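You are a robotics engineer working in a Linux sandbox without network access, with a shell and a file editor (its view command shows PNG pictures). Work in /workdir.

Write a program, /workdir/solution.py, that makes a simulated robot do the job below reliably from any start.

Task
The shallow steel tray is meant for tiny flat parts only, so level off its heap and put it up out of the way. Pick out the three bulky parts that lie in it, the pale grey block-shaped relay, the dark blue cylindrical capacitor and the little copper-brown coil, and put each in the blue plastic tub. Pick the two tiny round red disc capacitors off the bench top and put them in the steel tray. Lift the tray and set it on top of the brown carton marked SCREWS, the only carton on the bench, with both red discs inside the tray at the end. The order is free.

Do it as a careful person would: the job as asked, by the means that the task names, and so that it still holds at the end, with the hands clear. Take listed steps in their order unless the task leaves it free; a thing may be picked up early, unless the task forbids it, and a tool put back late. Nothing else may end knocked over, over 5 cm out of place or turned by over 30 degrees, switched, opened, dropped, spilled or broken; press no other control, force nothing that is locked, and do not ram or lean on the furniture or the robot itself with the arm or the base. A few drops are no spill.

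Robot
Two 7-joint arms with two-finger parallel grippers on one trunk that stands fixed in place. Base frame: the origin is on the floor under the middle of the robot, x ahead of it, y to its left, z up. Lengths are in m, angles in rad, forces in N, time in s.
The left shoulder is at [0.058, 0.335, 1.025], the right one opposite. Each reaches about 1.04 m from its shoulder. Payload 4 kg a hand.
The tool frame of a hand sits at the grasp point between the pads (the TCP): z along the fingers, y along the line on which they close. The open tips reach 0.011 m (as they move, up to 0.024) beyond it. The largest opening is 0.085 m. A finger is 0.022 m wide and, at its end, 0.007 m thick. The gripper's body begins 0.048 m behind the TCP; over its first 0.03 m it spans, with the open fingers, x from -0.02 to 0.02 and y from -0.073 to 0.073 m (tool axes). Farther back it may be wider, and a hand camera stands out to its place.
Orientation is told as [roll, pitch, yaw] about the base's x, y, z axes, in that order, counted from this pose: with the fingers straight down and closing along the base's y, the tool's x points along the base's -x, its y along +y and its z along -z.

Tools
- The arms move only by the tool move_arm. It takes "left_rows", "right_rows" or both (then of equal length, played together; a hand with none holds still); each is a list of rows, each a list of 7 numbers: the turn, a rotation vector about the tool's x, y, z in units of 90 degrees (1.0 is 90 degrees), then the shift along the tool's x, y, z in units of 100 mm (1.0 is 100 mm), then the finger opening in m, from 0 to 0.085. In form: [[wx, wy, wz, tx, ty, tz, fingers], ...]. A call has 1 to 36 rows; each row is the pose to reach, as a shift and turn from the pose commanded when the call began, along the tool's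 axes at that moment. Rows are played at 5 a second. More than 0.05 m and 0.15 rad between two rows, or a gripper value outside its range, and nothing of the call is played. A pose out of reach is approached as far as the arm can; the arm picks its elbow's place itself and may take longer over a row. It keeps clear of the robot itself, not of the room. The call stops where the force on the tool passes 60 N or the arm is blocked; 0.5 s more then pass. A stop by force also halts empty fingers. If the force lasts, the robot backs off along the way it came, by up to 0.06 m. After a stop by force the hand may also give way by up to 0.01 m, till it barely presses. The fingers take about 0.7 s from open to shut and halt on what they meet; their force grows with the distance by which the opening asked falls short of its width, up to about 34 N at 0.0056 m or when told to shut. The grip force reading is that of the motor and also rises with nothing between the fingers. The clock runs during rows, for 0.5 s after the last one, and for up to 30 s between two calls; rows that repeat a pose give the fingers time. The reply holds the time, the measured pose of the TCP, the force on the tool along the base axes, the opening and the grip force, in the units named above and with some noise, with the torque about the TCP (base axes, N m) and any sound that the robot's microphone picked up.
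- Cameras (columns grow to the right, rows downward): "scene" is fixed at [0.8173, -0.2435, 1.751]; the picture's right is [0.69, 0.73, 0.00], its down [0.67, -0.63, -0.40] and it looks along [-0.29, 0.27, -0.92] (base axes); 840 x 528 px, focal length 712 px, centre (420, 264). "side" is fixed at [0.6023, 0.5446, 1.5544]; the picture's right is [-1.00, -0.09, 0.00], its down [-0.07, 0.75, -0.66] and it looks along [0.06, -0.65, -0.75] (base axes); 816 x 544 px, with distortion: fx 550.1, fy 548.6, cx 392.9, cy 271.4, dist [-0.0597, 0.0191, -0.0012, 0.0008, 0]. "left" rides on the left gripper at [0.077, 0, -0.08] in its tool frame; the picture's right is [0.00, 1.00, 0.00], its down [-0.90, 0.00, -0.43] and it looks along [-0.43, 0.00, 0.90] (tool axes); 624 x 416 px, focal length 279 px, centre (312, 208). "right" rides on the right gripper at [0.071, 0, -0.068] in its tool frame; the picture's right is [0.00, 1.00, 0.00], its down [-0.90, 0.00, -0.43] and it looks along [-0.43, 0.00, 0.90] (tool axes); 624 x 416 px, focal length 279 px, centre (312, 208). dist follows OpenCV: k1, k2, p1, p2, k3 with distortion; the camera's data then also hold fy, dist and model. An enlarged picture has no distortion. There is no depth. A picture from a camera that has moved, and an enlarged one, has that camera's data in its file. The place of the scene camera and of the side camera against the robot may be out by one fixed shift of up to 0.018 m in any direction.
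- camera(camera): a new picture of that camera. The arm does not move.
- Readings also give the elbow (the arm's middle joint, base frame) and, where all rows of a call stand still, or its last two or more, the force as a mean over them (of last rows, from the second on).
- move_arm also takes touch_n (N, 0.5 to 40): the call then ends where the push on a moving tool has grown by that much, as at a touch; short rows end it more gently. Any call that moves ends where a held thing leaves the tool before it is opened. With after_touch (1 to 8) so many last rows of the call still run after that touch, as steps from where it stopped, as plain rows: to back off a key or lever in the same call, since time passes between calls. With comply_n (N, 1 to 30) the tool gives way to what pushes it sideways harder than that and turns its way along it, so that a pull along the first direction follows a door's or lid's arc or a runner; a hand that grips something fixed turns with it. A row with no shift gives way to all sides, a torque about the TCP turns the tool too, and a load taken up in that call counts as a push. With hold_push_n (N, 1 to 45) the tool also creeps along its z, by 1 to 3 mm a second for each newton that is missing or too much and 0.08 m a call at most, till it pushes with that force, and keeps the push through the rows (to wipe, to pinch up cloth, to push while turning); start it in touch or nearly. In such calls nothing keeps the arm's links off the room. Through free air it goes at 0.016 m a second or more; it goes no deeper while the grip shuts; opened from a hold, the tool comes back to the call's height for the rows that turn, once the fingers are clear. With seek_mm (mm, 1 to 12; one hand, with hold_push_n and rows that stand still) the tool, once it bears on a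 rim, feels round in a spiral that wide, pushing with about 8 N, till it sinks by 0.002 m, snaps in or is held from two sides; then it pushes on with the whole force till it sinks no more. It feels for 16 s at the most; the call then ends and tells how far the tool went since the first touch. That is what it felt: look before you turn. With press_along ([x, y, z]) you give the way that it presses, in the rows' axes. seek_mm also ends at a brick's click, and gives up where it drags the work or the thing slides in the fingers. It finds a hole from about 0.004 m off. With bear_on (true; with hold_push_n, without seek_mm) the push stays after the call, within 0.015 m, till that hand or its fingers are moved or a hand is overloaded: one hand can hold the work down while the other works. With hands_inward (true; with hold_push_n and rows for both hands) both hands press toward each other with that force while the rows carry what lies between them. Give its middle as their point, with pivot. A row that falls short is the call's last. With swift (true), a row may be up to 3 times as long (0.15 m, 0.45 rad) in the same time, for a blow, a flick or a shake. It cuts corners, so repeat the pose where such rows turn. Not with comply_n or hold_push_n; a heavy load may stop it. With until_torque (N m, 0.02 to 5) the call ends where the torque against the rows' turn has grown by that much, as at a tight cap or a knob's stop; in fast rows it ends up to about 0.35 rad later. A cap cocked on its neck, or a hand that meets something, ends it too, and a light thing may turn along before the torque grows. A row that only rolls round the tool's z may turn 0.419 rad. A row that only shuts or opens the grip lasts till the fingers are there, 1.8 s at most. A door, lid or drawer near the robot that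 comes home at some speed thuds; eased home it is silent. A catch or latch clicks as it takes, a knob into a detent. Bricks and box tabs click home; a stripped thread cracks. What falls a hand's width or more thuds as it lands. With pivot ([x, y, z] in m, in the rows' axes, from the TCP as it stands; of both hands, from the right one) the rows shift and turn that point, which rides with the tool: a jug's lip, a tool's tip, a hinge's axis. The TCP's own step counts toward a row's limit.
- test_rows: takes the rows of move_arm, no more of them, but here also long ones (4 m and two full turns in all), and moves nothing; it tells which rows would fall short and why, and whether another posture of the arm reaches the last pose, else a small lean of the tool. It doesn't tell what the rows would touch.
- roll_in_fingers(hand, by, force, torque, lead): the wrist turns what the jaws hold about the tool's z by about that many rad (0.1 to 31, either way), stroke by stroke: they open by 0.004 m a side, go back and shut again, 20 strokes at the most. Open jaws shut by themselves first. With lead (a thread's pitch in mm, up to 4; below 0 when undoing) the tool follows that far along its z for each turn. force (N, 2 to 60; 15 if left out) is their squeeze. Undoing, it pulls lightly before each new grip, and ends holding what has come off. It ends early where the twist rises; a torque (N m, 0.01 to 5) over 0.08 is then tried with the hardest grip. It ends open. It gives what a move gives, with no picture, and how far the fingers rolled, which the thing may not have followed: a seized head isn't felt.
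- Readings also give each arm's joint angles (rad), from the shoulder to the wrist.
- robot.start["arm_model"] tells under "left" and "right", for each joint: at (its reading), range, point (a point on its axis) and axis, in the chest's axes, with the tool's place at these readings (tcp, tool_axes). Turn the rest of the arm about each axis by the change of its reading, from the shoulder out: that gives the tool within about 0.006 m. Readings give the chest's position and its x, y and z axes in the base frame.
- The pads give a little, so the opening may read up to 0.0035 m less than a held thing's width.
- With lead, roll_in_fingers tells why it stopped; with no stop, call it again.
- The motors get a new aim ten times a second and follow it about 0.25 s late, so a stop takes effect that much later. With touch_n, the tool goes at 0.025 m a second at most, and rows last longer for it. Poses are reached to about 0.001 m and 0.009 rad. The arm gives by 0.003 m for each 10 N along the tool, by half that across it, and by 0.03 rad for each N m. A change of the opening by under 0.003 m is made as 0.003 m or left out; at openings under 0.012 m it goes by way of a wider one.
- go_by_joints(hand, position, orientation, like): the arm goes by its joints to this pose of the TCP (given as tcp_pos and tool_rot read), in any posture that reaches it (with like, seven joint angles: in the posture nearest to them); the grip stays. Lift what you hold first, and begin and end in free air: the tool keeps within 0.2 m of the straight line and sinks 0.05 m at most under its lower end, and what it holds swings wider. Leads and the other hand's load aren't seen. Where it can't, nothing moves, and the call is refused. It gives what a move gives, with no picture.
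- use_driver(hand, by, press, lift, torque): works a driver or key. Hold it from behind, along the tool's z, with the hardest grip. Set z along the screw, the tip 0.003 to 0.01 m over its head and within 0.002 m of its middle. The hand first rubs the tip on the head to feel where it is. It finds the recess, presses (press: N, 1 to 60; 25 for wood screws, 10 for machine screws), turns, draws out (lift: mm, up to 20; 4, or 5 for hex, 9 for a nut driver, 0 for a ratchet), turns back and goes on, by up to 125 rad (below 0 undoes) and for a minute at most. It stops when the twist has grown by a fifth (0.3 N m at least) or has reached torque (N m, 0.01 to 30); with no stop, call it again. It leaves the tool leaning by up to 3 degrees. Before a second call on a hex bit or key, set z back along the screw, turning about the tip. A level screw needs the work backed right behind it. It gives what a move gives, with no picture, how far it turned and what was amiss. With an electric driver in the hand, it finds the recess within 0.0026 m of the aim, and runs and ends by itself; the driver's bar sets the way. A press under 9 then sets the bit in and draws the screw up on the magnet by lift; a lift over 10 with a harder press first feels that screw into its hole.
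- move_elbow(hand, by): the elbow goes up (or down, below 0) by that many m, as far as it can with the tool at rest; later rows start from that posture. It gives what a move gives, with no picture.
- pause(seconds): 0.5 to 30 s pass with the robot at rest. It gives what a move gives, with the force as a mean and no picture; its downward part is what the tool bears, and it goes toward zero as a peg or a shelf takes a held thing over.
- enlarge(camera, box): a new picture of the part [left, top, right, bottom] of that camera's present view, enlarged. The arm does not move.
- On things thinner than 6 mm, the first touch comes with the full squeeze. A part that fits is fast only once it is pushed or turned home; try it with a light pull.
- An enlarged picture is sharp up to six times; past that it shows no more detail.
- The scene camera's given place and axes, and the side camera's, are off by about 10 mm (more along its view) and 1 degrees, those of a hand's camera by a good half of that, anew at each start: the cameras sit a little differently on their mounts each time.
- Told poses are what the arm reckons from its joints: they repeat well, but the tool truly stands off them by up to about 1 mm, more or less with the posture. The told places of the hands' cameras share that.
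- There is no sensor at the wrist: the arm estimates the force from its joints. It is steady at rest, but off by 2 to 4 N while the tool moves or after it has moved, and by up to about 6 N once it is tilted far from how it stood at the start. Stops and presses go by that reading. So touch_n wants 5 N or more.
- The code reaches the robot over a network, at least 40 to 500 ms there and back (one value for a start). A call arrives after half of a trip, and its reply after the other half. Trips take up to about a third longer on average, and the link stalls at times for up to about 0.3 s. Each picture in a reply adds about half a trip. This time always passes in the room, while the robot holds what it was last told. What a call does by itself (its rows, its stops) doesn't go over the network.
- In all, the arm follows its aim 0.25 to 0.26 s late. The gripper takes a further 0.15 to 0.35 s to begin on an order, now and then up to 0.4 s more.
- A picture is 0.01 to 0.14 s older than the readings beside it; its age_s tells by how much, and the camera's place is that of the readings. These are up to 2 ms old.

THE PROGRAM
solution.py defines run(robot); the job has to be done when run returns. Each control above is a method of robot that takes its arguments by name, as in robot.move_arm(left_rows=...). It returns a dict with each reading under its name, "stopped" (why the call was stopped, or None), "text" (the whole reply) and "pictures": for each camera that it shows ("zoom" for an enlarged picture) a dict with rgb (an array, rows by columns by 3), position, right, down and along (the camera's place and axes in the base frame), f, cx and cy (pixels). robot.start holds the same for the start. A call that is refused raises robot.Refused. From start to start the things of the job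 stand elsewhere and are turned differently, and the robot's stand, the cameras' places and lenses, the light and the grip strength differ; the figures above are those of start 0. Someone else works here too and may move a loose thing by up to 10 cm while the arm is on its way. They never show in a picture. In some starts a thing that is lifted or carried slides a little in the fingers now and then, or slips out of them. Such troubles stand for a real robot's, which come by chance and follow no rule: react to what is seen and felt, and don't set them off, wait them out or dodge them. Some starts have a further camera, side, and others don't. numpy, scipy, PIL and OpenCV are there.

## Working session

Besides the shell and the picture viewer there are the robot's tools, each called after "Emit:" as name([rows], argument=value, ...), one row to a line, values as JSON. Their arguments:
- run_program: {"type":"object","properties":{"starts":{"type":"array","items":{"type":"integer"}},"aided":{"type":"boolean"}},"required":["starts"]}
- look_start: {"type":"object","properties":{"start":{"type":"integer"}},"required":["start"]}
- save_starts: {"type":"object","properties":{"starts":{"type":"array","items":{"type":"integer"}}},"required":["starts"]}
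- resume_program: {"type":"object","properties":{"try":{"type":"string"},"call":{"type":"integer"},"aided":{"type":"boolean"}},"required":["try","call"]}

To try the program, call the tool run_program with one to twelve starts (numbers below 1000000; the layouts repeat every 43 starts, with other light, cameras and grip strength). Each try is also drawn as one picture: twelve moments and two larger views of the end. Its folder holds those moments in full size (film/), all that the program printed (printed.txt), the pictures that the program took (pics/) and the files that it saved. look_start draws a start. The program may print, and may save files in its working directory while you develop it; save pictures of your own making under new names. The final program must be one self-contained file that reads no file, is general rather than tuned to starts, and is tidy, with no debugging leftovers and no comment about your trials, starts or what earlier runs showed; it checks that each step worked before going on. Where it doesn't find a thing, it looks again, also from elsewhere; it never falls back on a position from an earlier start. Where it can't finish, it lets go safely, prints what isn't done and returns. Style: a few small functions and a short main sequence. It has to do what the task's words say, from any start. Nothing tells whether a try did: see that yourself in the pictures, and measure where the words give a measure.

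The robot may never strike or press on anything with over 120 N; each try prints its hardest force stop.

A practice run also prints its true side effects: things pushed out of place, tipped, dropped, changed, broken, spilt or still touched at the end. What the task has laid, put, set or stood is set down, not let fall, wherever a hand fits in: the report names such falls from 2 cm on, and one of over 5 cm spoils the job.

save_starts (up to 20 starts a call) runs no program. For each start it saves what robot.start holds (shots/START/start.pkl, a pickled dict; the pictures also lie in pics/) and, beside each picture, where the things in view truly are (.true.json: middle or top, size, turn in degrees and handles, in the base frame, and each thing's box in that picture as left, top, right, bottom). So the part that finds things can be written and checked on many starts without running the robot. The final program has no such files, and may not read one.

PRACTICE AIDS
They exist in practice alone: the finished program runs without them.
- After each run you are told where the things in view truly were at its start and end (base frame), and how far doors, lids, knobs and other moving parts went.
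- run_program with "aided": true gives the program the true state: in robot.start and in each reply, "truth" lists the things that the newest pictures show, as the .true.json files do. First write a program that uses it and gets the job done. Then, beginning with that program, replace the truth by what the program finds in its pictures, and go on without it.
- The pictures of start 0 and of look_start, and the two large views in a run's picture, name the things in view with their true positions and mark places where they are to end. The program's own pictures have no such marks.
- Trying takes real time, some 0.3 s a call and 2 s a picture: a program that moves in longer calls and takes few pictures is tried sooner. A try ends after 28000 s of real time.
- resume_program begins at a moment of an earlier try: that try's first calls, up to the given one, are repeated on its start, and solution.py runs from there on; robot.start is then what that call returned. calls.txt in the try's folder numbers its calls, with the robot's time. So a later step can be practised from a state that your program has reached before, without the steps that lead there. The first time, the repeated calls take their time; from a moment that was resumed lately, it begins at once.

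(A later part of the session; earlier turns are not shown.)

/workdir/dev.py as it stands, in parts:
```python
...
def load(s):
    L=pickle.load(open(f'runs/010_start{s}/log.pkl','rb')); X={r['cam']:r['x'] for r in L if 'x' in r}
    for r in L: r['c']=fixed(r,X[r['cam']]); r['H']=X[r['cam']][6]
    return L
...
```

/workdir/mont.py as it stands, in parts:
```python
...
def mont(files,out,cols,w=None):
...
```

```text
truly, parts that move: far socket switch turns from -10 (shut) to 10 (open) degrees: -10 at the start, -10 to -10 on the way, -10 at the end; middle socket switch turns from -10 (shut) to 10 (open) degrees: -10 at the start, -10 to -10 on the way, -10 at the end; near socket switch turns from -10 (shut) to 10 (open) degrees: -10 at the start, -10 to -10 on the way, -10 at the end; sprung battery contact slides from 0 (shut) to 4 (open) mm: -0 at the start, -0 to -0 on the way, -0 at the end; mains switch turns from -10 (shut) to 10 (open) degrees: 10 at the start, 10 to 10 on the way, 10 at the end; tester switch turns from -10 (shut) to 10 (open) degrees: -10 at the start, -10 to -10 on the way, -10 at the end; black test button slides from 0 (shut) to 1 (open) mm: -0 at the start, -0 to -0 on the way, -0 at the end; red slider slides from 0 (shut) to 12 (open) mm: -0 at the start, -0 to -0 on the way, -0 at the end
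All done.

start 1031: the program ran to its end; ended at 464 s after 251 calls; force stops 0; side effects: none; picture: runs/056_start1031/film.png
truly, at the start (base frame, m): relay middle [0.72, -0.01, 0.775], turned 180.0 degrees; blue parts tub middle [0.665, -0.127, 0.78], turned 6.0 degrees; capacitor middle [0.642, -0.006, 0.771], turned -90.0 degrees; choke coil middle [0.684, -0.012, 0.77], turned 180.0 degrees; disc capacitor middle [0.78, 0.374, 0.762], turned 106.0 degrees; parts tray middle [0.68, -0.01, 0.77], turned 175.0 degrees; disc capacitor middle [0.657, 0.078, 0.762], turned -146.0 degrees; spares box middle [0.624, -0.294, 0.805], turned -103.0 degrees; black plug adapter middle [0.514, 0.401, 0.812], turned -120.0 degrees; far socket switch middle [0.523, 0.345, 0.798], turned to -10.0 degrees (shut -10.0, open 10.0); middle socket switch middle [0.546, 0.383, 0.798], turned to -10.0 degrees (shut -10.0, open 10.0); orange iron plug middle [0.54, 0.434, 0.808], turned -120.0 degrees; heat sink middle [0.574, 0.284, 0.775], turned -130.0 degrees; extension board middle [0.529, 0.392, 0.778], turned -120.0 degrees; near socket switch middle [0.567, 0.419, 0.798], turned to -10.0 degrees (shut -10.0, open 10.0); soldering iron middle [0.571, 0.349, 0.773], turned -123.0 degrees
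truly, at the end (base frame, m): relay middle [0.693, -0.118, 0.775], turned -100.0 degrees; blue parts tub middle [0.666, -0.127, 0.78], turned 6.0 degrees; capacitor middle [0.66, -0.128, 0.771], turned -172.0 degrees; choke coil middle [0.628, -0.129, 0.77], turned -164.0 degrees; disc capacitor middle [0.653, -0.29, 0.856], turned 168.0 degrees; parts tray middle [0.627, -0.295, 0.86], turned -172.0 degrees; disc capacitor middle [0.623, -0.295, 0.856], turned 166.0 degrees; spares box middle [0.624, -0.294, 0.805], turned -103.0 degrees; black plug adapter middle [0.514, 0.401, 0.812], turned -120.0 degrees; orange iron plug middle [0.54, 0.434, 0.808], turned -120.0 degrees; near socket switch middle [0.567, 0.419, 0.798], turned to -10.0 degrees (shut -10.0, open 10.0); middle socket switch middle [0.546, 0.383, 0.798], turned to -10.0 degrees (shut -10.0, open 10.0); far socket switch middle [0.523, 0.345, 0.798], turned to -10.0 degrees (shut -10.0, open 10.0); extension board middle [0.529, 0.392, 0.778], turned -120.0 degrees; soldering iron middle [0.571, 0.349, 0.773], turned -123.0 degrees; silver capacitor middle [0.629, 0.388, 0.767], turned -150.0 degrees
truly, parts that move: far socket switch turns from -10 (shut) to 10 (open) degrees: -10 at the start, -10 to -10 on the way, -10 at the end; middle socket switch turns from -10 (shut) to 10 (open) degrees: -10 at the start, -10 to -10 on the way, -10 at the end; near socket switch turns from -10 (shut) to 10 (open) degrees: -10 at the start, -10 to -10 on the way, -10 at the end; sprung battery contact slides from 0 (shut) to 4 (open) mm: -0 at the start, -0 to -0 on the way, -0 at the end; black test button slides from 0 (shut) to 1 (open) mm: -0 at the start, -0 to -0 on the way, -0 at the end; tester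 switch turns from -10 (shut) to 10 (open) degrees: -10 at the start, -10 to -10 on the way, -10 at the end; mains switch turns from -10 (shut) to 10 (open) degrees: 10 at the start, 10 to 10 on the way, 10 at the end; red slider slides from 0 (shut) to 12 (open) mm: -0 at the start, -0 to -0 on the way, -0 at the end
All done.

start 1032: the program ran to its end; ended at 441 s after 233 calls; force stops 0; side effects: none; picture: runs/056_start1032/film.png
truly, at the start (base frame, m): relay middle [0.72, -0.01, 0.775], turned 180.0 degrees; blue parts tub middle [0.6, -0.125, 0.78], turned 180.0 degrees; capacitor middle [0.642, -0.006, 0.771], turned -90.0 degrees; choke coil middle [0.684, -0.012, 0.77], turned 180.0 degrees; disc capacitor middle [0.83, 0.262, 0.762], turned -148.0 degrees; parts tray middle [0.68, -0.01, 0.77], turned 175.0 degrees; disc capacitor middle [0.673, 0.258, 0.762], turned -87.0 degrees; spares box middle [0.593, -0.305, 0.805], turned -83.0 degrees; far socket switch middle [0.523, 0.345, 0.798], turned to -10.0 degrees (shut -10.0, open 10.0); black plug adapter middle [0.514, 0.401, 0.812], turned -120.0 degrees; heat sink middle [0.574, 0.284, 0.775], turned -130.0 degrees; middle socket switch middle [0.546, 0.383, 0.798], turned to -10.0 degrees (shut -10.0, open 10.0); iron rest middle [0.565, 0.12, 0.782], turned -92.0 degrees; orange iron plug middle [0.54, 0.434, 0.808], turned -120.0 degrees; extension board middle [0.529, 0.392, 0.778], turned -120.0 degrees; near socket switch middle [0.567, 0.419, 0.798], turned to -10.0 degrees (shut -10.0, open 10.0)
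truly, at the end (base frame, m): relay middle [0.632, -0.12, 0.775], turned -103.0 degrees; blue parts tub middle [0.6, -0.125, 0.78], turned 180.0 degrees; capacitor middle [0.598, -0.124, 0.771], turned -170.0 degrees; choke coil middle [0.564, -0.126, 0.77], turned -170.0 degrees; disc capacitor middle [0.563, -0.311, 0.856], turned 169.0 degrees; parts tray middle [0.595, -0.306, 0.86], turned -173.0 degrees; disc capacitor middle [0.592, -0.305, 0.856], turned 166.0 degrees; spares box middle [0.593, -0.305, 0.805], turned -83.0 degrees; black plug adapter middle [0.514, 0.401, 0.812], turned -120.0 degrees; orange iron plug middle [0.54, 0.434, 0.808], turned -120.0 degrees; near socket switch middle [0.567, 0.419, 0.798], turned to -10.0 degrees (shut -10.0, open 10.0); middle socket switch middle [0.546, 0.383, 0.798], turned to -10.0 degrees (shut -10.0, open 10.0); far socket switch middle [0.523, 0.345, 0.798], turned to -10.0 degrees (shut -10.0, open 10.0); extension board middle [0.529, 0.392, 0.778], turned -120.0 degrees; soldering iron middle [0.571, 0.349, 0.773], turned -123.0 degrees; silver capacitor middle [0.629, 0.388, 0.767], turned -150.0 degrees
truly, parts that move: far socket switch turns from -10 (shut) to 10 (open) degrees: -10 at the start, -10 to -10 on the way, -10 at the end; middle socket switch turns from -10 (shut) to 10 (open) degrees: -10 at the start, -10 to -10 on the way, -10 at the end; near socket switch turns from -10 (shut) to 10 (open) degrees: -10 at the start, -10 to -10 on the way, -10 at the end; sprung battery contact slides from 0 (shut) to 4 (open) mm: -0 at the start, -0 to -0 on the way, -0 at the end; black test button slides from 0 (shut) to 1 (open) mm: -0 at the start, -0 to -0 on the way, -0 at the end; tester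 switch turns from -10 (shut) to 10 (open) degrees: -10 at the start, -10 to -10 on the way, -10 at the end; mains switch turns from -10 (shut) to 10 (open) degrees: 10 at the start, 10 to 10 on the way, 10 at the end; red slider slides from 0 (shut) to 12 (open) mm: -0 at the start, -0 to -0 on the way, -0 at the end
All done.

start 1033: the program ran to its end; ended at 439 s after 244 calls; force stops 0; side effects: none; picture: runs/056_start1033/film.png
truly, at the start (base frame, m): relay middle [0.77, -0.01, 0.775], turned -180.0 degrees; blue parts tub middle [0.65, -0.125, 0.78], turned -180.0 degrees; capacitor middle [0.692, -0.006, 0.771], turned -90.0 degrees; choke coil middle [0.734, -0.012, 0.77], turned -180.0 degrees; disc capacitor middle [0.863, 0.267, 0.762], turned -160.0 degrees; parts tray middle [0.73, -0.01, 0.77], turned 175.0 degrees; disc capacitor middle [0.881, 0.125, 0.762], turned 95.0 degrees; spares box middle [0.781, -0.266, 0.805], turned 99.0 degrees; far socket switch middle [0.573, 0.345, 0.798], turned to -10.0 degrees (shut -10.0, open 10.0); black plug adapter middle [0.564, 0.401, 0.812], turned -120.0 degrees; iron rest middle [0.615, 0.12, 0.782], turned -92.0 degrees; middle socket switch middle [0.595, 0.383, 0.798], turned to -10.0 degrees (shut -10.0, open 10.0); heat sink middle [0.624, 0.284, 0.775], turned -130.0 degrees; orange iron plug middle [0.59, 0.434, 0.808], turned -120.0 degrees; extension board middle [0.578, 0.393, 0.778], turned -120.0 degrees; near socket switch middle [0.616, 0.419, 0.798], turned to -10.0 degrees (shut -10.0, open 10.0)
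truly, at the end (base frame, m): relay middle [0.679, -0.12, 0.775], turned -107.0 degrees; blue parts tub middle [0.651, -0.125, 0.78], turned 180.0 degrees; capacitor middle [0.644, -0.126, 0.771], turned -169.0 degrees; choke coil middle [0.612, -0.121, 0.77], turned -169.0 degrees; disc capacitor middle [0.751, -0.269, 0.856], turned 169.0 degrees; parts tray middle [0.784, -0.266, 0.86], turned -170.0 degrees; disc capacitor middle [0.784, -0.263, 0.856], turned 171.0 degrees; spares box middle [0.781, -0.266, 0.805], turned 99.0 degrees; black plug adapter middle [0.564, 0.401, 0.812], turned -120.0 degrees; orange iron plug middle [0.59, 0.434, 0.808], turned -120.0 degrees; middle socket switch middle [0.595, 0.383, 0.798], turned to -10.0 degrees (shut -10.0, open 10.0); near socket switch middle [0.616, 0.419, 0.798], turned to -10.0 degrees (shut -10.0, open 10.0); far socket switch middle [0.573, 0.345, 0.798], turned to -10.0 degrees (shut -10.0, open 10.0); extension board middle [0.578, 0.393, 0.778], turned -120.0 degrees; soldering iron middle [0.621, 0.35, 0.773], turned -123.0 degrees; silver capacitor middle [0.679, 0.389, 0.767], turned -150.0 degrees
truly, parts that move: far socket switch turns from -10 (shut) to 10 (open) degrees: -10 at the start, -10 to -10 on the way, -10 at the end; middle socket switch turns from -10 (shut) to 10 (open) degrees: -10 at the start, -10 to -10 on the way, -10 at the end; near socket switch turns from -10 (shut) to 10 (open) degrees: -10 at the start, -10 to -10 on the way, -10 at the end; sprung battery contact slides from 0 (shut) to 4 (open) mm: -0 at the start, -0 to -0 on the way, -0 at the end; tester switch turns from -10 (shut) to 10 (open) degrees: -10 at the start, -10 to -10 on the way, -10 at the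 end; black test button slides from 0 (shut) to 1 (open) mm: -0 at the start, -0 to -0 on the way, -0 at the end; mains switch turns from -10 (shut) to 10 (open) degrees: 10 at the start, 10 to 10 on the way, 10 at the end; red slider slides from 0 (shut) to 12 (open) mm: -0 at the start, -0 to -0 on the way, -0 at the end
All done.

start 1034: the program ran to its end; ended at 524 s after 256 calls; force stops 0; side effects: none; picture: runs/056_start1034/film.png
truly, at the start (base frame, m): relay middle [0.72, 0.04, 0.775], turned 180.0 degrees; blue parts tub middle [0.6, -0.075, 0.78], turned 180.0 degrees; capacitor middle [0.642, 0.044, 0.771], turned -90.0 degrees; choke coil middle [0.684, 0.038, 0.77], turned 180.0 degrees; disc capacitor middle [0.806, 0.315, 0.762], turned 18.0 degrees; parts tray middle [0.68, 0.04, 0.77], turned 175.0 degrees; disc capacitor middle [0.704, 0.132, 0.762], turned 133.0 degrees; spares box middle [0.597, -0.233, 0.805], turned -117.0 degrees; iron rest middle [0.565, 0.17, 0.782], turned -92.0 degrees; far socket switch middle [0.523, 0.395, 0.798], turned to -10.0 degrees (shut -10.0, open 10.0); heat sink middle [0.574, 0.334, 0.775], turned -130.0 degrees; black plug adapter middle [0.514, 0.451, 0.812], turned -120.0 degrees; mains switch middle [0.478, -0.234, 0.637], turned to 10.0 degrees (shut -10.0, open 10.0); AV line tester middle [0.68, 0.2, 0.777], turned -176.0 degrees; middle socket switch middle [0.546, 0.433, 0.798], turned to -10.0 degrees (shut -10.0, open 10.0); tester switch middle [0.715, 0.212, 0.795], turned to -10.0 degrees (shut -10.0, open 10.0)
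truly, at the end (base frame, m): relay middle [0.625, -0.069, 0.775], turned -111.0 degrees; blue parts tub middle [0.6, -0.076, 0.78], turned 180.0 degrees; capacitor middle [0.587, -0.076, 0.771], turned -139.0 degrees; choke coil middle [0.566, -0.059, 0.77], turned -91.0 degrees; disc capacitor middle [0.552, -0.221, 0.856], turned -59.0 degrees; parts tray middle [0.599, -0.232, 0.86], turned -167.0 degrees; disc capacitor middle [0.597, -0.221, 0.856], turned -149.0 degrees; spares box middle [0.597, -0.233, 0.805], turned -117.0 degrees; black plug adapter middle [0.514, 0.451, 0.812], turned -120.0 degrees; orange iron plug middle [0.54, 0.484, 0.808], turned -120.0 degrees; middle socket switch middle [0.546, 0.433, 0.798], turned to -10.0 degrees (shut -10.0, open 10.0); far socket switch middle [0.523, 0.395, 0.798], turned to -10.0 degrees (shut -10.0, open 10.0); near socket switch middle [0.567, 0.469, 0.798], turned to -10.0 degrees (shut -10.0, open 10.0); extension board middle [0.529, 0.442, 0.778], turned -120.0 degrees; soldering iron middle [0.571, 0.399, 0.773], turned -123.0 degrees; silver capacitor middle [0.629, 0.438, 0.767], turned -150.0 degrees
truly, parts that move: far socket switch turns from -10 (shut) to 10 (open) degrees: -10 at the start, -10 to -10 on the way, -10 at the end; mains switch turns from -10 (shut) to 10 (open) degrees: 10 at the start, 10 to 10 on the way, 10 at the end; middle socket switch turns from -10 (shut) to 10 (open) degrees: -10 at the start, -10 to -10 on the way, -10 at the end; tester switch turns from -10 (shut) to 10 (open) degrees: -10 at the start, -10 to -10 on the way, -10 at the end; near socket switch turns from -10 (shut) to 10 (open) degrees: -10 at the start, -10 to -10 on the way, -10 at the end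; sprung battery contact slides from 0 (shut) to 4 (open) mm: -0 at the start, -0 to -0 on the way, -0 at the end; black test button slides from 0 (shut) to 1 (open) mm: -0 at the start, -0 to -0 on the way, -0 at the end; red slider slides from 0 (shut) to 12 (open) mm: -0 at the start, -0 to -0 on the way, -0 at the end
All done.

start 1035: the program ran to its end; ended at 729 s after 409 calls; force stops 0; side effects: none; picture: runs/056_start1035/film.png
truly, at the start (base frame, m): relay middle [0.72, -0.01, 0.775], turned 180.0 degrees; blue parts tub middle [0.708, -0.122, 0.78], turned -176.0 degrees; capacitor middle [0.642, -0.006, 0.771], turned -90.0 degrees; choke coil middle [0.684, -0.012, 0.77], turned 180.0 degrees; disc capacitor middle [0.67, 0.409, 0.763], turned -139.0 degrees; parts tray middle [0.68, -0.01, 0.77], turned 175.0 degrees; disc capacitor middle [0.714, 0.32, 0.762], turned -70.0 degrees; spares box middle [0.701, -0.262, 0.805], turned -87.0 degrees; iron rest middle [0.565, 0.12, 0.782], turned -92.0 degrees; far socket switch middle [0.523, 0.345, 0.798], turned to -10.0 degrees (shut -10.0, open 10.0); black plug adapter middle [0.514, 0.401, 0.812], turned -120.0 degrees; heat sink middle [0.574, 0.284, 0.775], turned -130.0 degrees; middle socket switch middle [0.546, 0.383, 0.798], turned to -10.0 degrees (shut -10.0, open 10.0); extension board middle [0.529, 0.392, 0.778], turned -120.0 degrees; orange iron plug middle [0.54, 0.434, 0.808], turned -120.0 degrees; AV line tester middle [0.68, 0.15, 0.777], turned -176.0 degrees
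truly, at the end (base frame, m): relay middle [0.733, -0.113, 0.775], turned -95.0 degrees; blue parts tub middle [0.708, -0.122, 0.78], turned -176.0 degrees; capacitor middle [0.695, -0.128, 0.771], turned -103.0 degrees; choke coil middle [0.675, -0.127, 0.77], turned 133.0 degrees; disc capacitor middle [0.672, -0.267, 0.856], turned -115.0 degrees; parts tray middle [0.703, -0.262, 0.86], turned -177.0 degrees; disc capacitor middle [0.707, -0.265, 0.856], turned -16.0 degrees; spares box middle [0.701, -0.262, 0.805], turned -87.0 degrees; black plug adapter middle [0.514, 0.401, 0.812], turned -120.0 degrees; orange iron plug middle [0.54, 0.434, 0.808], turned -120.0 degrees; near socket switch middle [0.567, 0.419, 0.798], turned to -10.0 degrees (shut -10.0, open 10.0); middle socket switch middle [0.546, 0.383, 0.798], turned to -10.0 degrees (shut -10.0, open 10.0); far socket switch middle [0.523, 0.345, 0.798], turned to -10.0 degrees (shut -10.0, open 10.0); extension board middle [0.529, 0.392, 0.778], turned -120.0 degrees; soldering iron middle [0.571, 0.349, 0.773], turned -123.0 degrees; silver capacitor middle [0.629, 0.388, 0.767], turned -150.0 degrees
truly, parts that move: far socket switch turns from -10 (shut) to 10 (open) degrees: -10 at the start, -10 to -10 on the way, -10 at the end; middle socket switch turns from -10 (shut) to 10 (open) degrees: -10 at the start, -10 to -10 on the way, -10 at the end; near socket switch turns from -10 (shut) to 10 (open) degrees: -10 at the start, -10 to -10 on the way, -10 at the end; sprung battery contact slides from 0 (shut) to 4 (open) mm: -0 at the start, -0 to -0 on the way, -0 at the end; black test button slides from 0 (shut) to 1 (open) mm: -0 at the start, -0 to -0 on the way, -0 at the end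; tester switch turns from -10 (shut) to 10 (open) degrees: -10 at the start, -10 to -10 on the way, -10 at the end; mains switch turns from -10 (shut) to 10 (open) degrees: 10 at the start, 10 to 10 on the way, 10 at the end; red slider slides from 0 (shut) to 12 (open) mm: -0 at the start, -0 to -0 on the way, 0 at the end
All done.
```

```bash
cd /workdir && cmp solution.py final_v3.py && echo same && wc -l solution.py && ls runs/056_start1035 && grep -n -i -E "open\(|pickle|truth|imwrite|np\.save|np\.load|start [0-9]|trial|debug|TODO" solution.py; for k in 1024 1025 1026 1027 1028 1029 1030 1031 1032 1033 1034 1035; do echo "== $k"; cat runs/056_start$k/printed.txt; done
```

```text
same
1063 solution.py
calls.txt
film
film.png
pics
printed.txt
solution.py
1034:def work(scene, todo):
1040:        if (step := f"{shape.name} in the tub") in todo and deliver(scene, shape, TUB):
1041:            todo.remove(step)
1046:        todo.remove("tray on the carton")
1048:        todo.remove("both discs in the tray")
1054:    todo = [f"{shape.name} in the tub" for shape in PARTS]
1055:    todo += ["both discs in the tray", "tray on the carton"]
1057:        work(scene, todo)
1063:    print("Not done: " + ", ".join(todo) if todo else "All done.")
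== 1024
All done.
== 1025
All done.
== 1026
All done.
== 1027
All done.
== 1028
All done.
== 1029
All done.
== 1030
All done.
== 1031
All done.
== 1032
All done.
== 1033
All done.
== 1034
All done.
== 1035
All done.
```

View /workdir/runs/056_start1035/film.png

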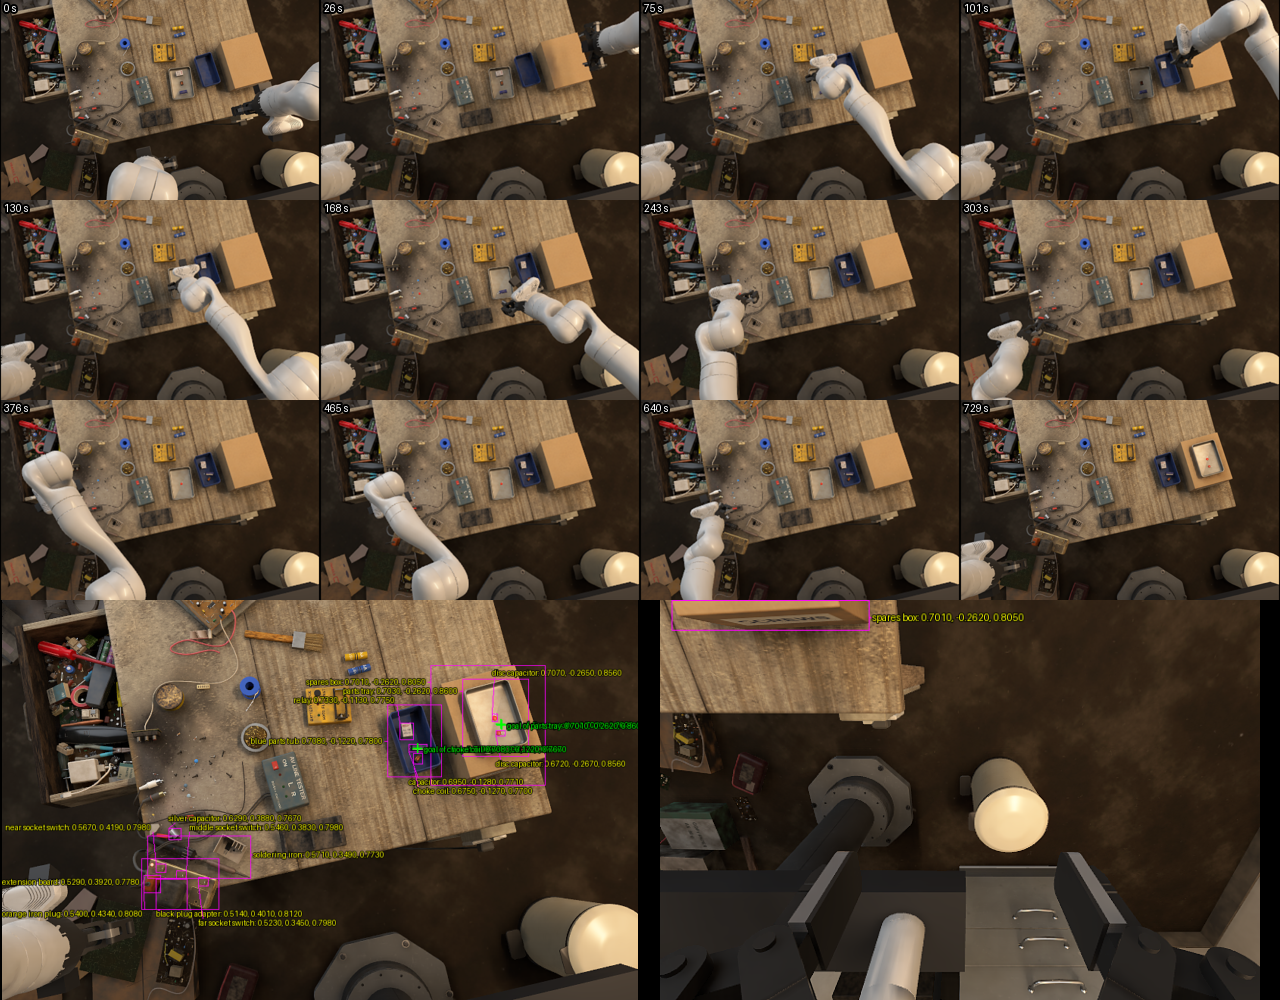

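```bash
cd /workdir && head -5 runs/056_start1035/calls.txt | cut -c1-260; echo; for k in 1024 1027 1028 1031 1033 1034 1035; do echo "== $k"; wc -l < runs/056_start$k/calls.txt; grep -n -i -E "thud|sound|left the|slip|stopp" runs/056_start$k/calls.txt | cut -c1-220 | head -12; done; ls; ls runs/056_start1035/pics | head -8; ls runs/056_start1035/pics | wc -l
```

```text
1 6.8 s move_arm
2 10.1 s move_arm
3 10.3 s camera
4 13.3 s move_arm
5 13.5 s camera

== 1024
233
== 1027
308
== 1028
264
== 1031
251
== 1033
244
== 1034
256
== 1035
409
__pycache__
base.py
build.sh
choose28.py
dev.py
dl.sh
ed.py
fid.py
fid2.py
fid3.py
fid4.py
fid5.py
fid6.py
fid7.py
fid8.py
final_v1.py
final_v2.py
final_v3.py
fo.py
fo2.py
lg.py
lit.py
lit2.py
lit3.py
m1.png
m1.py
mont.py
pics
probe2.py
r1.py
r2.py
r3.py
runs
shots
show.sh
sim.py
sm.sh
solution.py
src
src_v2
start0
t1.py
t10.py
t11.py
t12.py
t13.py
t14.py
t15.py
t2.py
t3.py
t4.py
t5.py
t6.py
t7.py
t8.py
t9.py
tab.py
tab2.py
vt.py
x15.py
x17.py
x19.py
x22.py
x23.py
x24.py
x28.py
x35.py
x38.py
x38b.py
x40.py
x42.py
x46.py
x47.py
x48.py
x49.py
xd.py
xr.py
xr2.py
xr3.py
xr4.py
xr5.py
xr6.py
xr7.py
xs.py
000_left.json
000_left.png
000_right.json
000_right.png
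000_scene.json
000_scene.png
000_side.json
000_side.png
242
```

```bash
cd /workdir && sed -n 800,1063p solution.py
```

```text
        points = np.vstack([gripper(grip.width + grip.slack), *fingers(grip.width)[:4]])
        plans.append((*cheapest(arm, terrain, poses, costs, points, failed, height), grip))
    return min(plans, key=lambda plan: plan[0])[1:]


def plan_put(arm, terrain, container, spots, failed):
    """The clearest pose that sets the load on one of the spots (x, y, cost) of the container."""
    load = arm.load
    _, lean, roll = Rotation.from_matrix(load.taken[:3, :3] * (1, -1, -1)).as_euler("ZYX")
    tilts = [0] if load.thing.shape is TRAY else [-20, -10, 0, 10, 20]
    heading, more_lean, more_roll = np.radians(combinations(range(0, 360, 10), tilts, tilts))
    heading += container.yaw
    poses = frame(container.floor + load.thing.shape.size[2] / 2 * UP,
                  attitude(heading, more_lean - lean, more_roll + roll))
    poses = shifted(poses, -poses[:, :3, :3] @ load.points.mean(0))
    spin = wrap(heading - arm.bearing(container.foot))
    costs = 2 * (more_lean ** 2 + more_roll ** 2) + 0.03 * spin ** 2
    poses = np.vstack([shifted(poses, container.pose[:3, :2] @ spot[:2]) for spot in spots])
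    costs = np.concatenate([costs + spot[2] for spot in spots])
    way_in = [load.points - (0, 0, back) for back in (0, 0.015, 0.03)]
    return cheapest(arm, terrain, poses, costs, np.vstack([gripper(load.release), *way_in]), failed)[1]


def free_spots(container, contents):
    """Spots (x, y, cost) in the container: the tub is filled from its ends, others from the middle."""
    if container.shape is TUB:
        x, y = combinations(np.linspace(-.048, .048, 33), np.linspace(-.012, .012, 5))
        return np.column_stack([x, y, 20 * (.048 - abs(x)) * (len(contents) < 2)])
    x, y = combinations(np.linspace(-.03, .03, 5), (-.015, 0, .015))
    points = apply(container.pose, np.column_stack([x, y, 0 * x]))
    return np.column_stack([x, y, 15 * np.hypot(x, y) + ~outside(contents, 0.018)(points)])


# ---------------------------------------------------------------- the job

MAY_HOLD = {TUB: PARTS, TRAY: (*PARTS, DISC, DISC), CARTON: (TRAY,)}


class Scene:
    """What is known about the bench, and the ways of looking at it with the arm in use."""

    def __init__(self, robot):
        self.left, self.right = Arm(robot, "left"), Arm(robot, "right")
        self.arm = self.left
        self.known = {}         # the latest sight of each kind of thing
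        self.contents = {container: [] for container in MAY_HOLD}
        self.first_survey, self.last_survey = {}, {}
        self.followed_up = []   # the matches in the last survey that have had a close look

    def fixtures(self, but=None):
        return [thing for shape, thing in self.known.items() if shape.bulky and shape is not but]

    def grounded(self, thing):
        """The thing, standing on whatever is under it; a disc seen higher up stays there."""
        under = [box.floor[2] for box in self.fixtures(thing.shape) if box.covers(thing.foot)
                 and (not thing.shape.bulky or thing.shape in MAY_HOLD[box.shape])]
        ground = max(under, default=self.arm.bench)
        if thing.shape is DISC and thing.foot[2] > ground + 0.005:
            return thing
        return replace(thing, foot=np.r_[thing.foot[:2], ground])

    def use(self, arm):
        """Change to this arm, and calibrate its camera if it is new to the job."""
        if arm is not self.arm:
            self.arm.park()
            self.arm = arm
        if not arm.calibration:
            self.first_survey[arm] = self.last_survey[arm] = arm.calibrate()
        return arm.calibration is not None

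    def candidates(self, shape, allowed):
        """Where to look for a thing: where it last was, then by the last survey, then by a new one."""
        arm = self.arm
        if shape in self.known:
            yield self.known[shape]
            if shape is DISC:
                point = np.r_[self.known[DISC].foot[:2], arm.bench]
                yield from perched_discs(arm.overlook(point, 1.6), point, allowed)[:1]
        for fresh in (False, True):
            areas = [(np.array([0.75, 0.15 * arm.sign, arm.bench]), 0.42)]
            if fresh:
                self.last_survey[arm], self.followed_up = arm.survey(), []
                areas += [(box.floor, 0.12) for box in self.fixtures() if shape is not CARTON
                          and box.shape is CARTON]
            for centre, radius in areas:
                found = matches(self.last_survey[arm], shape, centre, radius, allowed,
                                self.followed_up, sure=0.6)
                yield from itertools.islice(found, 7 if shape is DISC else 3 if fresh else 1)

    def is_genuine(self, thing, views):
        """False for look-alikes: red things that aren't discs, and parts never seen in the tray."""
        if thing.shape in PARTS and self.known[TRAY].covers(thing.foot, 0.005):
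            return True     # even a poor match, as of a part that stands on end
        if thing.score < thing.shape.least_score:
            return False
        if thing.shape is DISC:
            return is_round(views, thing)
        if thing.shape.bulky or self.known[TUB].covers(thing.foot):
            return True
        return not locate(self.first_survey[self.arm], thing.shape, thing.foot, 0.005, sure=0.6)

    def find(self, shape, allowed=anywhere):
        """The thing as seen from close above, and those views; (None, None) if it is nowhere."""
        for guess in self.candidates(shape, allowed):
            point = self.grounded(guess).foot
            views = self.arm.overlook(point, shape.zoom)
            radius = min(0.2 / shape.zoom - 0.03, 0.13)
            for thing in itertools.islice(matches(views, shape, point, radius, allowed, [], 0.8), 3):
                if self.is_genuine(thing, views):
                    yaw = lead_heading(views, thing) if shape is DISC else thing.yaw
                    self.known[shape] = self.grounded(replace(thing, yaw=yaw))
                    return self.known[shape], views
        return None, None

    def look_into(self, container, views):
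        """Note what lies in or on the container."""
        box, found = self.known[container], []
        for shape in MAY_HOLD[container]:
            free = outside(found, 0.003)
            thing = locate(views, shape, box.floor, 0.08, lambda p: box.takes(shape, p) & free(p),
                           sure=0.78 if container is TUB else 1)
            found += [thing] if thing else []
        self.contents[container] = found

    def count(self, shape, container):
        """How many things of the shape a new look shows in the container."""
        if container is CARTON and not self.arm.load:   # a tray on top would hide too much of it
            views = self.arm.overlook(self.known[CARTON].foot, CARTON.zoom)
        elif not (views := self.find(container)[1]):
            return 0
        self.look_into(container, views)
        return sum(thing.shape is shape for thing in self.contents[container])


def confirm(arm, thing):
    """One more look from where the hand is: the thing as it lies now, or None if it has moved."""
    shape = thing.shape
    views = [(arm.look_past_fingers if shape is DISC else arm.look)(thing.foot, shape.zoom)]
    if shape.bulky:
        here = best_fit(views, shape, thing.foot, 0.005, 0.002, [thing.yaw])
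        rival = best_fit(views, shape, thing.foot, 0.11, 0.002, thing.yaw + np.linspace(-.6, .6, 9))
        return thing if here.score > max(0.25, rival.score - 0.25) else None
    seen = locate(views, shape, thing.foot, 0.02, sure=0.8)
    if seen and np.linalg.norm(seen.foot - thing.foot) < 0.004:
        if shape is DISC or abs(wrap(seen.yaw - thing.yaw, np.pi)) < 0.2:
            return replace(thing, foot=seen.foot)
    return None


def plan_among_neighbours(scene, thing, views, failed):
    """A pose and a grip for the thing that keep clear of all that the views show."""
    arm, least_lean = scene.arm, 0.0
    tray = scene.known[TRAY]
    if thing.shape is TRAY:
        far = np.linalg.norm((scene.known[CARTON].foot - arm.shoulder)[:2])
        least_lean = np.arcsin(np.clip((far - 0.68) / WRIST, 0, 0.6))
    elif tray.covers(thing.foot, 0.1) and (tray := locate(views, TRAY, tray.foot, 0.11)):
        scene.known[TRAY] = tray
        scene.look_into(TRAY, views)
    thing = scene.grounded(thing)
    others = scene.fixtures(thing.shape)
    others += [part for part in scene.contents[TRAY]
               if thing.shape is TRAY or not part.covers(thing.foot)]
    terrain = Terrain(thing.foot + thing.shape.wall * UP, others, views, thing)
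    return plan_pick(arm, terrain, thing, failed, least_lean)


def pick(scene, thing, views, failed):
    """Try once to take the thing; returns whether it is held."""
    arm = scene.arm
    pose, grip = plan_among_neighbours(scene, thing, views, failed)
    if pose is None:
        return False
    trusted = failed and thing.shape in PARTS   # a tilted part looks moved from every new side
    failed.append(pose)
    arm.travel(backed(pose, HOVER), opening=grip.width + grip.slack)
    if grip.drag:
        arm.drag(pose, grip.drag)
    elif seen := confirm(arm, thing) or (trusted and thing):
        arm.take(scene.grounded(seen), grip, shifted(pose, seen.foot - thing.foot))
    return arm.load is not None


def set_down(scene, box, failed, trusted):
    """Try once to set the load down; it is let go only on the container's floor."""
    arm, shape, contents = scene.arm, scene.arm.load.thing.shape, scene.contents[box.shape]
    terrain = Terrain(box.floor, scene.fixtures(shape) + contents)
    pose = plan_put(arm, terrain, box, free_spots(box, contents), failed)
    if pose is None:
        return
    way = np.linspace(arm.pose[:3, 3], pose[:3, 3], 20)
    past_carton = scene.known[CARTON].covers(way, 0.045).any()
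    arm.travel(backed(pose, HOVER), HIGH if past_carton else LOW)
    if arm.load and (trusted or confirm(arm, box)):
        above = arm.touch_down(pose, 9 if shape is TRAY else 5)
        if not -0.005 < above < 0.012 * (1 + len(failed)):
            failed.append(pose)
        elif arm.load and (trusted or confirm(arm, box)):
            arm.let_go(arm.load.release)


def put(scene, container):
    """Set the load down in the container, looking for that again if it seems to have moved."""
    arm, load, failed, trusted = scene.arm, scene.arm.load, [], False
    for _ in range(4):
        box = scene.known[container]
        if arm.load:
            set_down(scene, box, failed, trusted)
        if arm.load:
            scene.count(load.thing.shape, container)
            trusted = np.linalg.norm(scene.known[container].foot - box.foot) < 0.01
    arm.put_back()
    scene.known[load.thing.shape] = scene.grounded(replace(load.thing, foot=arm.left_at * (1, 1, 0)))


def deliver(scene, shape, container, wanted=1):
    """Bring things of the shape to the container till that many are seen in it."""
    failed, misses, there = [], 0, 0
    for _ in range(ATTEMPTS * wanted):
        thing, views = scene.find(shape, lambda points: ~scene.known[container].takes(shape, points))
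        if thing:
            if not pick(scene, thing, views, failed):
                continue
            put(scene, container)
            failed.clear()
        before, there = there, scene.count(shape, container)
        misses += thing is None
        if there >= wanted or misses == 2:
            break
        if there > before:
            scene.known.pop(shape, None)
    return there >= wanted


def work(scene, todo):
    """Do the steps, striking each off the list once it is seen to be done."""
    if not (scene.use(scene.right) and all(scene.find(shape)[0] for shape in (CARTON, TUB, TRAY))):
        return
    for shape in PARTS * 2:     # a part that is stuck may come free once the others are out
        scene.known[shape] = Thing(shape, scene.known[TRAY].floor)
        if (step := f"{shape.name} in the tub") in todo and deliver(scene, shape, TUB):
            todo.remove(step)
    if scene.use(scene.left):
        deliver(scene, DISC, TRAY, 2)
    scene.use(scene.right)
    if deliver(scene, TRAY, CARTON):
        todo.remove("tray on the carton")
    if scene.count(DISC, TRAY) == 2 or deliver(scene, DISC, TRAY, 2):
        todo.remove("both discs in the tray")


def run(robot):
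    warnings.simplefilter("ignore", RuntimeWarning)     # unseen points are NaN on purpose
    scene = Scene(robot)
    todo = [f"{shape.name} in the tub" for shape in PARTS]
    todo += ["both discs in the tray", "tray on the carton"]
    try:
        work(scene, todo)
    except robot.Refused as reason:
        print("The robot refused a call:", reason)
    with contextlib.suppress(robot.Refused):
        scene.arm.put_back()
        scene.arm.park()
    print("Not done: " + ", ".join(todo) if todo else "All done.")
```

```bash
cd /workdir && cat mont.py | head -40; ls runs/056_start1035/pics/*.png | xargs -n1 basename | tr '\n' ' '; echo; cat runs/056_start1035/pics/$(ls runs/056_start1035/pics | grep json | tail -20 | head -1); echo; for k in 1024 1027 1028 1031 1033 1034 1035; do echo "$k: $(ls runs/056_start$k/pics/*.png | wc -l) pics, $(tail -1 runs/056_start$k/calls.txt)"; done
```

```text
import cv2, numpy as np, sys
def mont(files,out,cols,w=None):
    ims=[cv2.imread(f) if isinstance(f,str) else f for f in files]
    if w: ims=[cv2.resize(i,(w,int(i.shape[0]*w/i.shape[1])),interpolation=cv2.INTER_AREA if w<i.shape[1] else cv2.INTER_CUBIC) for i in ims]
    H=max(i.shape[0] for i in ims); W=max(i.shape[1] for i in ims)
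    rows=(len(ims)+cols-1)//cols
    M=np.zeros((rows*H,cols*W,3),np.uint8)
    for k,i in enumerate(ims):
        M[k//cols*H:k//cols*H+i.shape[0],k%cols*W:k%cols*W+i.shape[1]]=i
    cv2.imwrite(out,M)
if __name__=='__main__':
    mont(sys.argv[4:],sys.argv[1],int(sys.argv[2]),int(sys.argv[3]) or None)
000_left.png 000_right.png 000_scene.png 000_side.png 004_right.png 007_right.png 009_right.png 012_right.png 014_right.png 017_right.png 020_right.png 022_right.png 024_right.png 027_right.png 029_right.png 031_right.png 034_right.png 036_right.png 038_right.png 041_zoom.png 043_zoom.png 045_zoom.png 050_zoom.png 060_right.png 064_right.png 071_right.png 074_right.png 076_right.png 078_zoom.png 081_zoom.png 083_zoom.png 088_zoom.png 097_right.png 100_right.png 107_right.png 110_right.png 112_right.png 114_zoom.png 116_zoom.png 119_zoom.png 123_zoom.png 132_right.png 135_right.png 142_right.png 144_right.png 146_right.png 150_left.png 152_left.png 155_left.png 157_left.png 159_left.png 161_left.png 164_zoom.png 166_zoom.png 168_zoom.png 172_zoom.png 180_left.png 184_left.png 190_left.png 193_left.png 195_left.png 197_zoom.png 199_zoom.png 201_zoom.png 203_zoom.png 206_zoom.png 208_zoom.png 210_zoom.png 212_zoom.png 214_zoom.png 227_zoom.png 229_zoom.png 231_zoom.png 243_zoom.png 245_zoom.png 247_zoom.png 259_zoom.png 262_zoom.png 264_zoom.png 276_zoom.png 278_zoom.png 280_zoom.png 292_zoom.png 294_zoom.png 296_zoom.png 308_zoom.png 310_zoom.png 312_zoom.png 324_zoom.png 326_zoom.png 328_zoom.png 340_zoom.png 342_zoom.png 344_zoom.png 356_zoom.png 358_zoom.png 360_zoom.png 372_zoom.png 374_zoom.png 376_zoom.png 388_zoom.png 390_zoom.png 392_zoom.png 396_zoom.png 404_left.png 407_left.png 413_left.png 415_left.png 417_left.png 420_right.png 423_right.png 425_right.png 429_right.png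 436_right.png 439_right.png 446_right.png 448_right.png 450_right.png 452_right.png 454_right.png 456_right.png 
{"position": [0.6674, 0.4397, 1.0214], "right": [0.1318, -0.9913, 0.0023], "down": [-0.9913, -0.1318, -0.0046], "along": [0.0049, -0.0017, -1.0], "f": 835.0, "cx": 234.2, "cy": 197.5, "age_s": 0.041}
1024: 82 pics, 233 387.8 s move_arm
1027: 103 pics, 308 557.3 s move_arm
1028: 92 pics, 264 453.0 s move_arm
1031: 86 pics, 251 463.8 s move_arm
1033: 88 pics, 244 438.9 s move_arm
1034: 89 pics, 256 523.6 s move_arm
1035: 121 pics, 409 729.2 s move_arm
```

```bash
cd /workdir && python - <<'E'
import glob, json, cv2, os
from mont import mont
def tag(f):
    im=cv2.imread(f); im=cv2.resize(im,(300,200),interpolation=cv2.INTER_AREA)
    p=json.load(open(f[:-3]+'json'))['position']
    cv2.putText(im,f"{os.path.basename(f)[:-4]} {p[0]:.2f} {p[1]:.2f} {p[2]:.2f}",(3,14),0,0.45,(0,255,255),1,cv2.LINE_AA)
    return im
for k,lo in ((1035,164),):
    fs=[f for f in sorted(glob.glob(f'runs/056_start{k}/pics/*.png')) if lo<=int(os.path.basename(f)[:3])<=417]
    keep=[f for i,f in enumerate(fs) if not (214<int(os.path.basename(f)[:3])<388) or i%3==0]
    mont([tag(f) for f in keep],f'check_{k}.png',6)
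fs=[f for f in sorted(glob.glob('runs/056_start1027/pics/*.png'))][19:]
mont([cv2.resize(tag(f),(210,140),interpolation=cv2.INTER_AREA) for f in fs],'check_1027.png',9)
E
```

```text
(no output)
```

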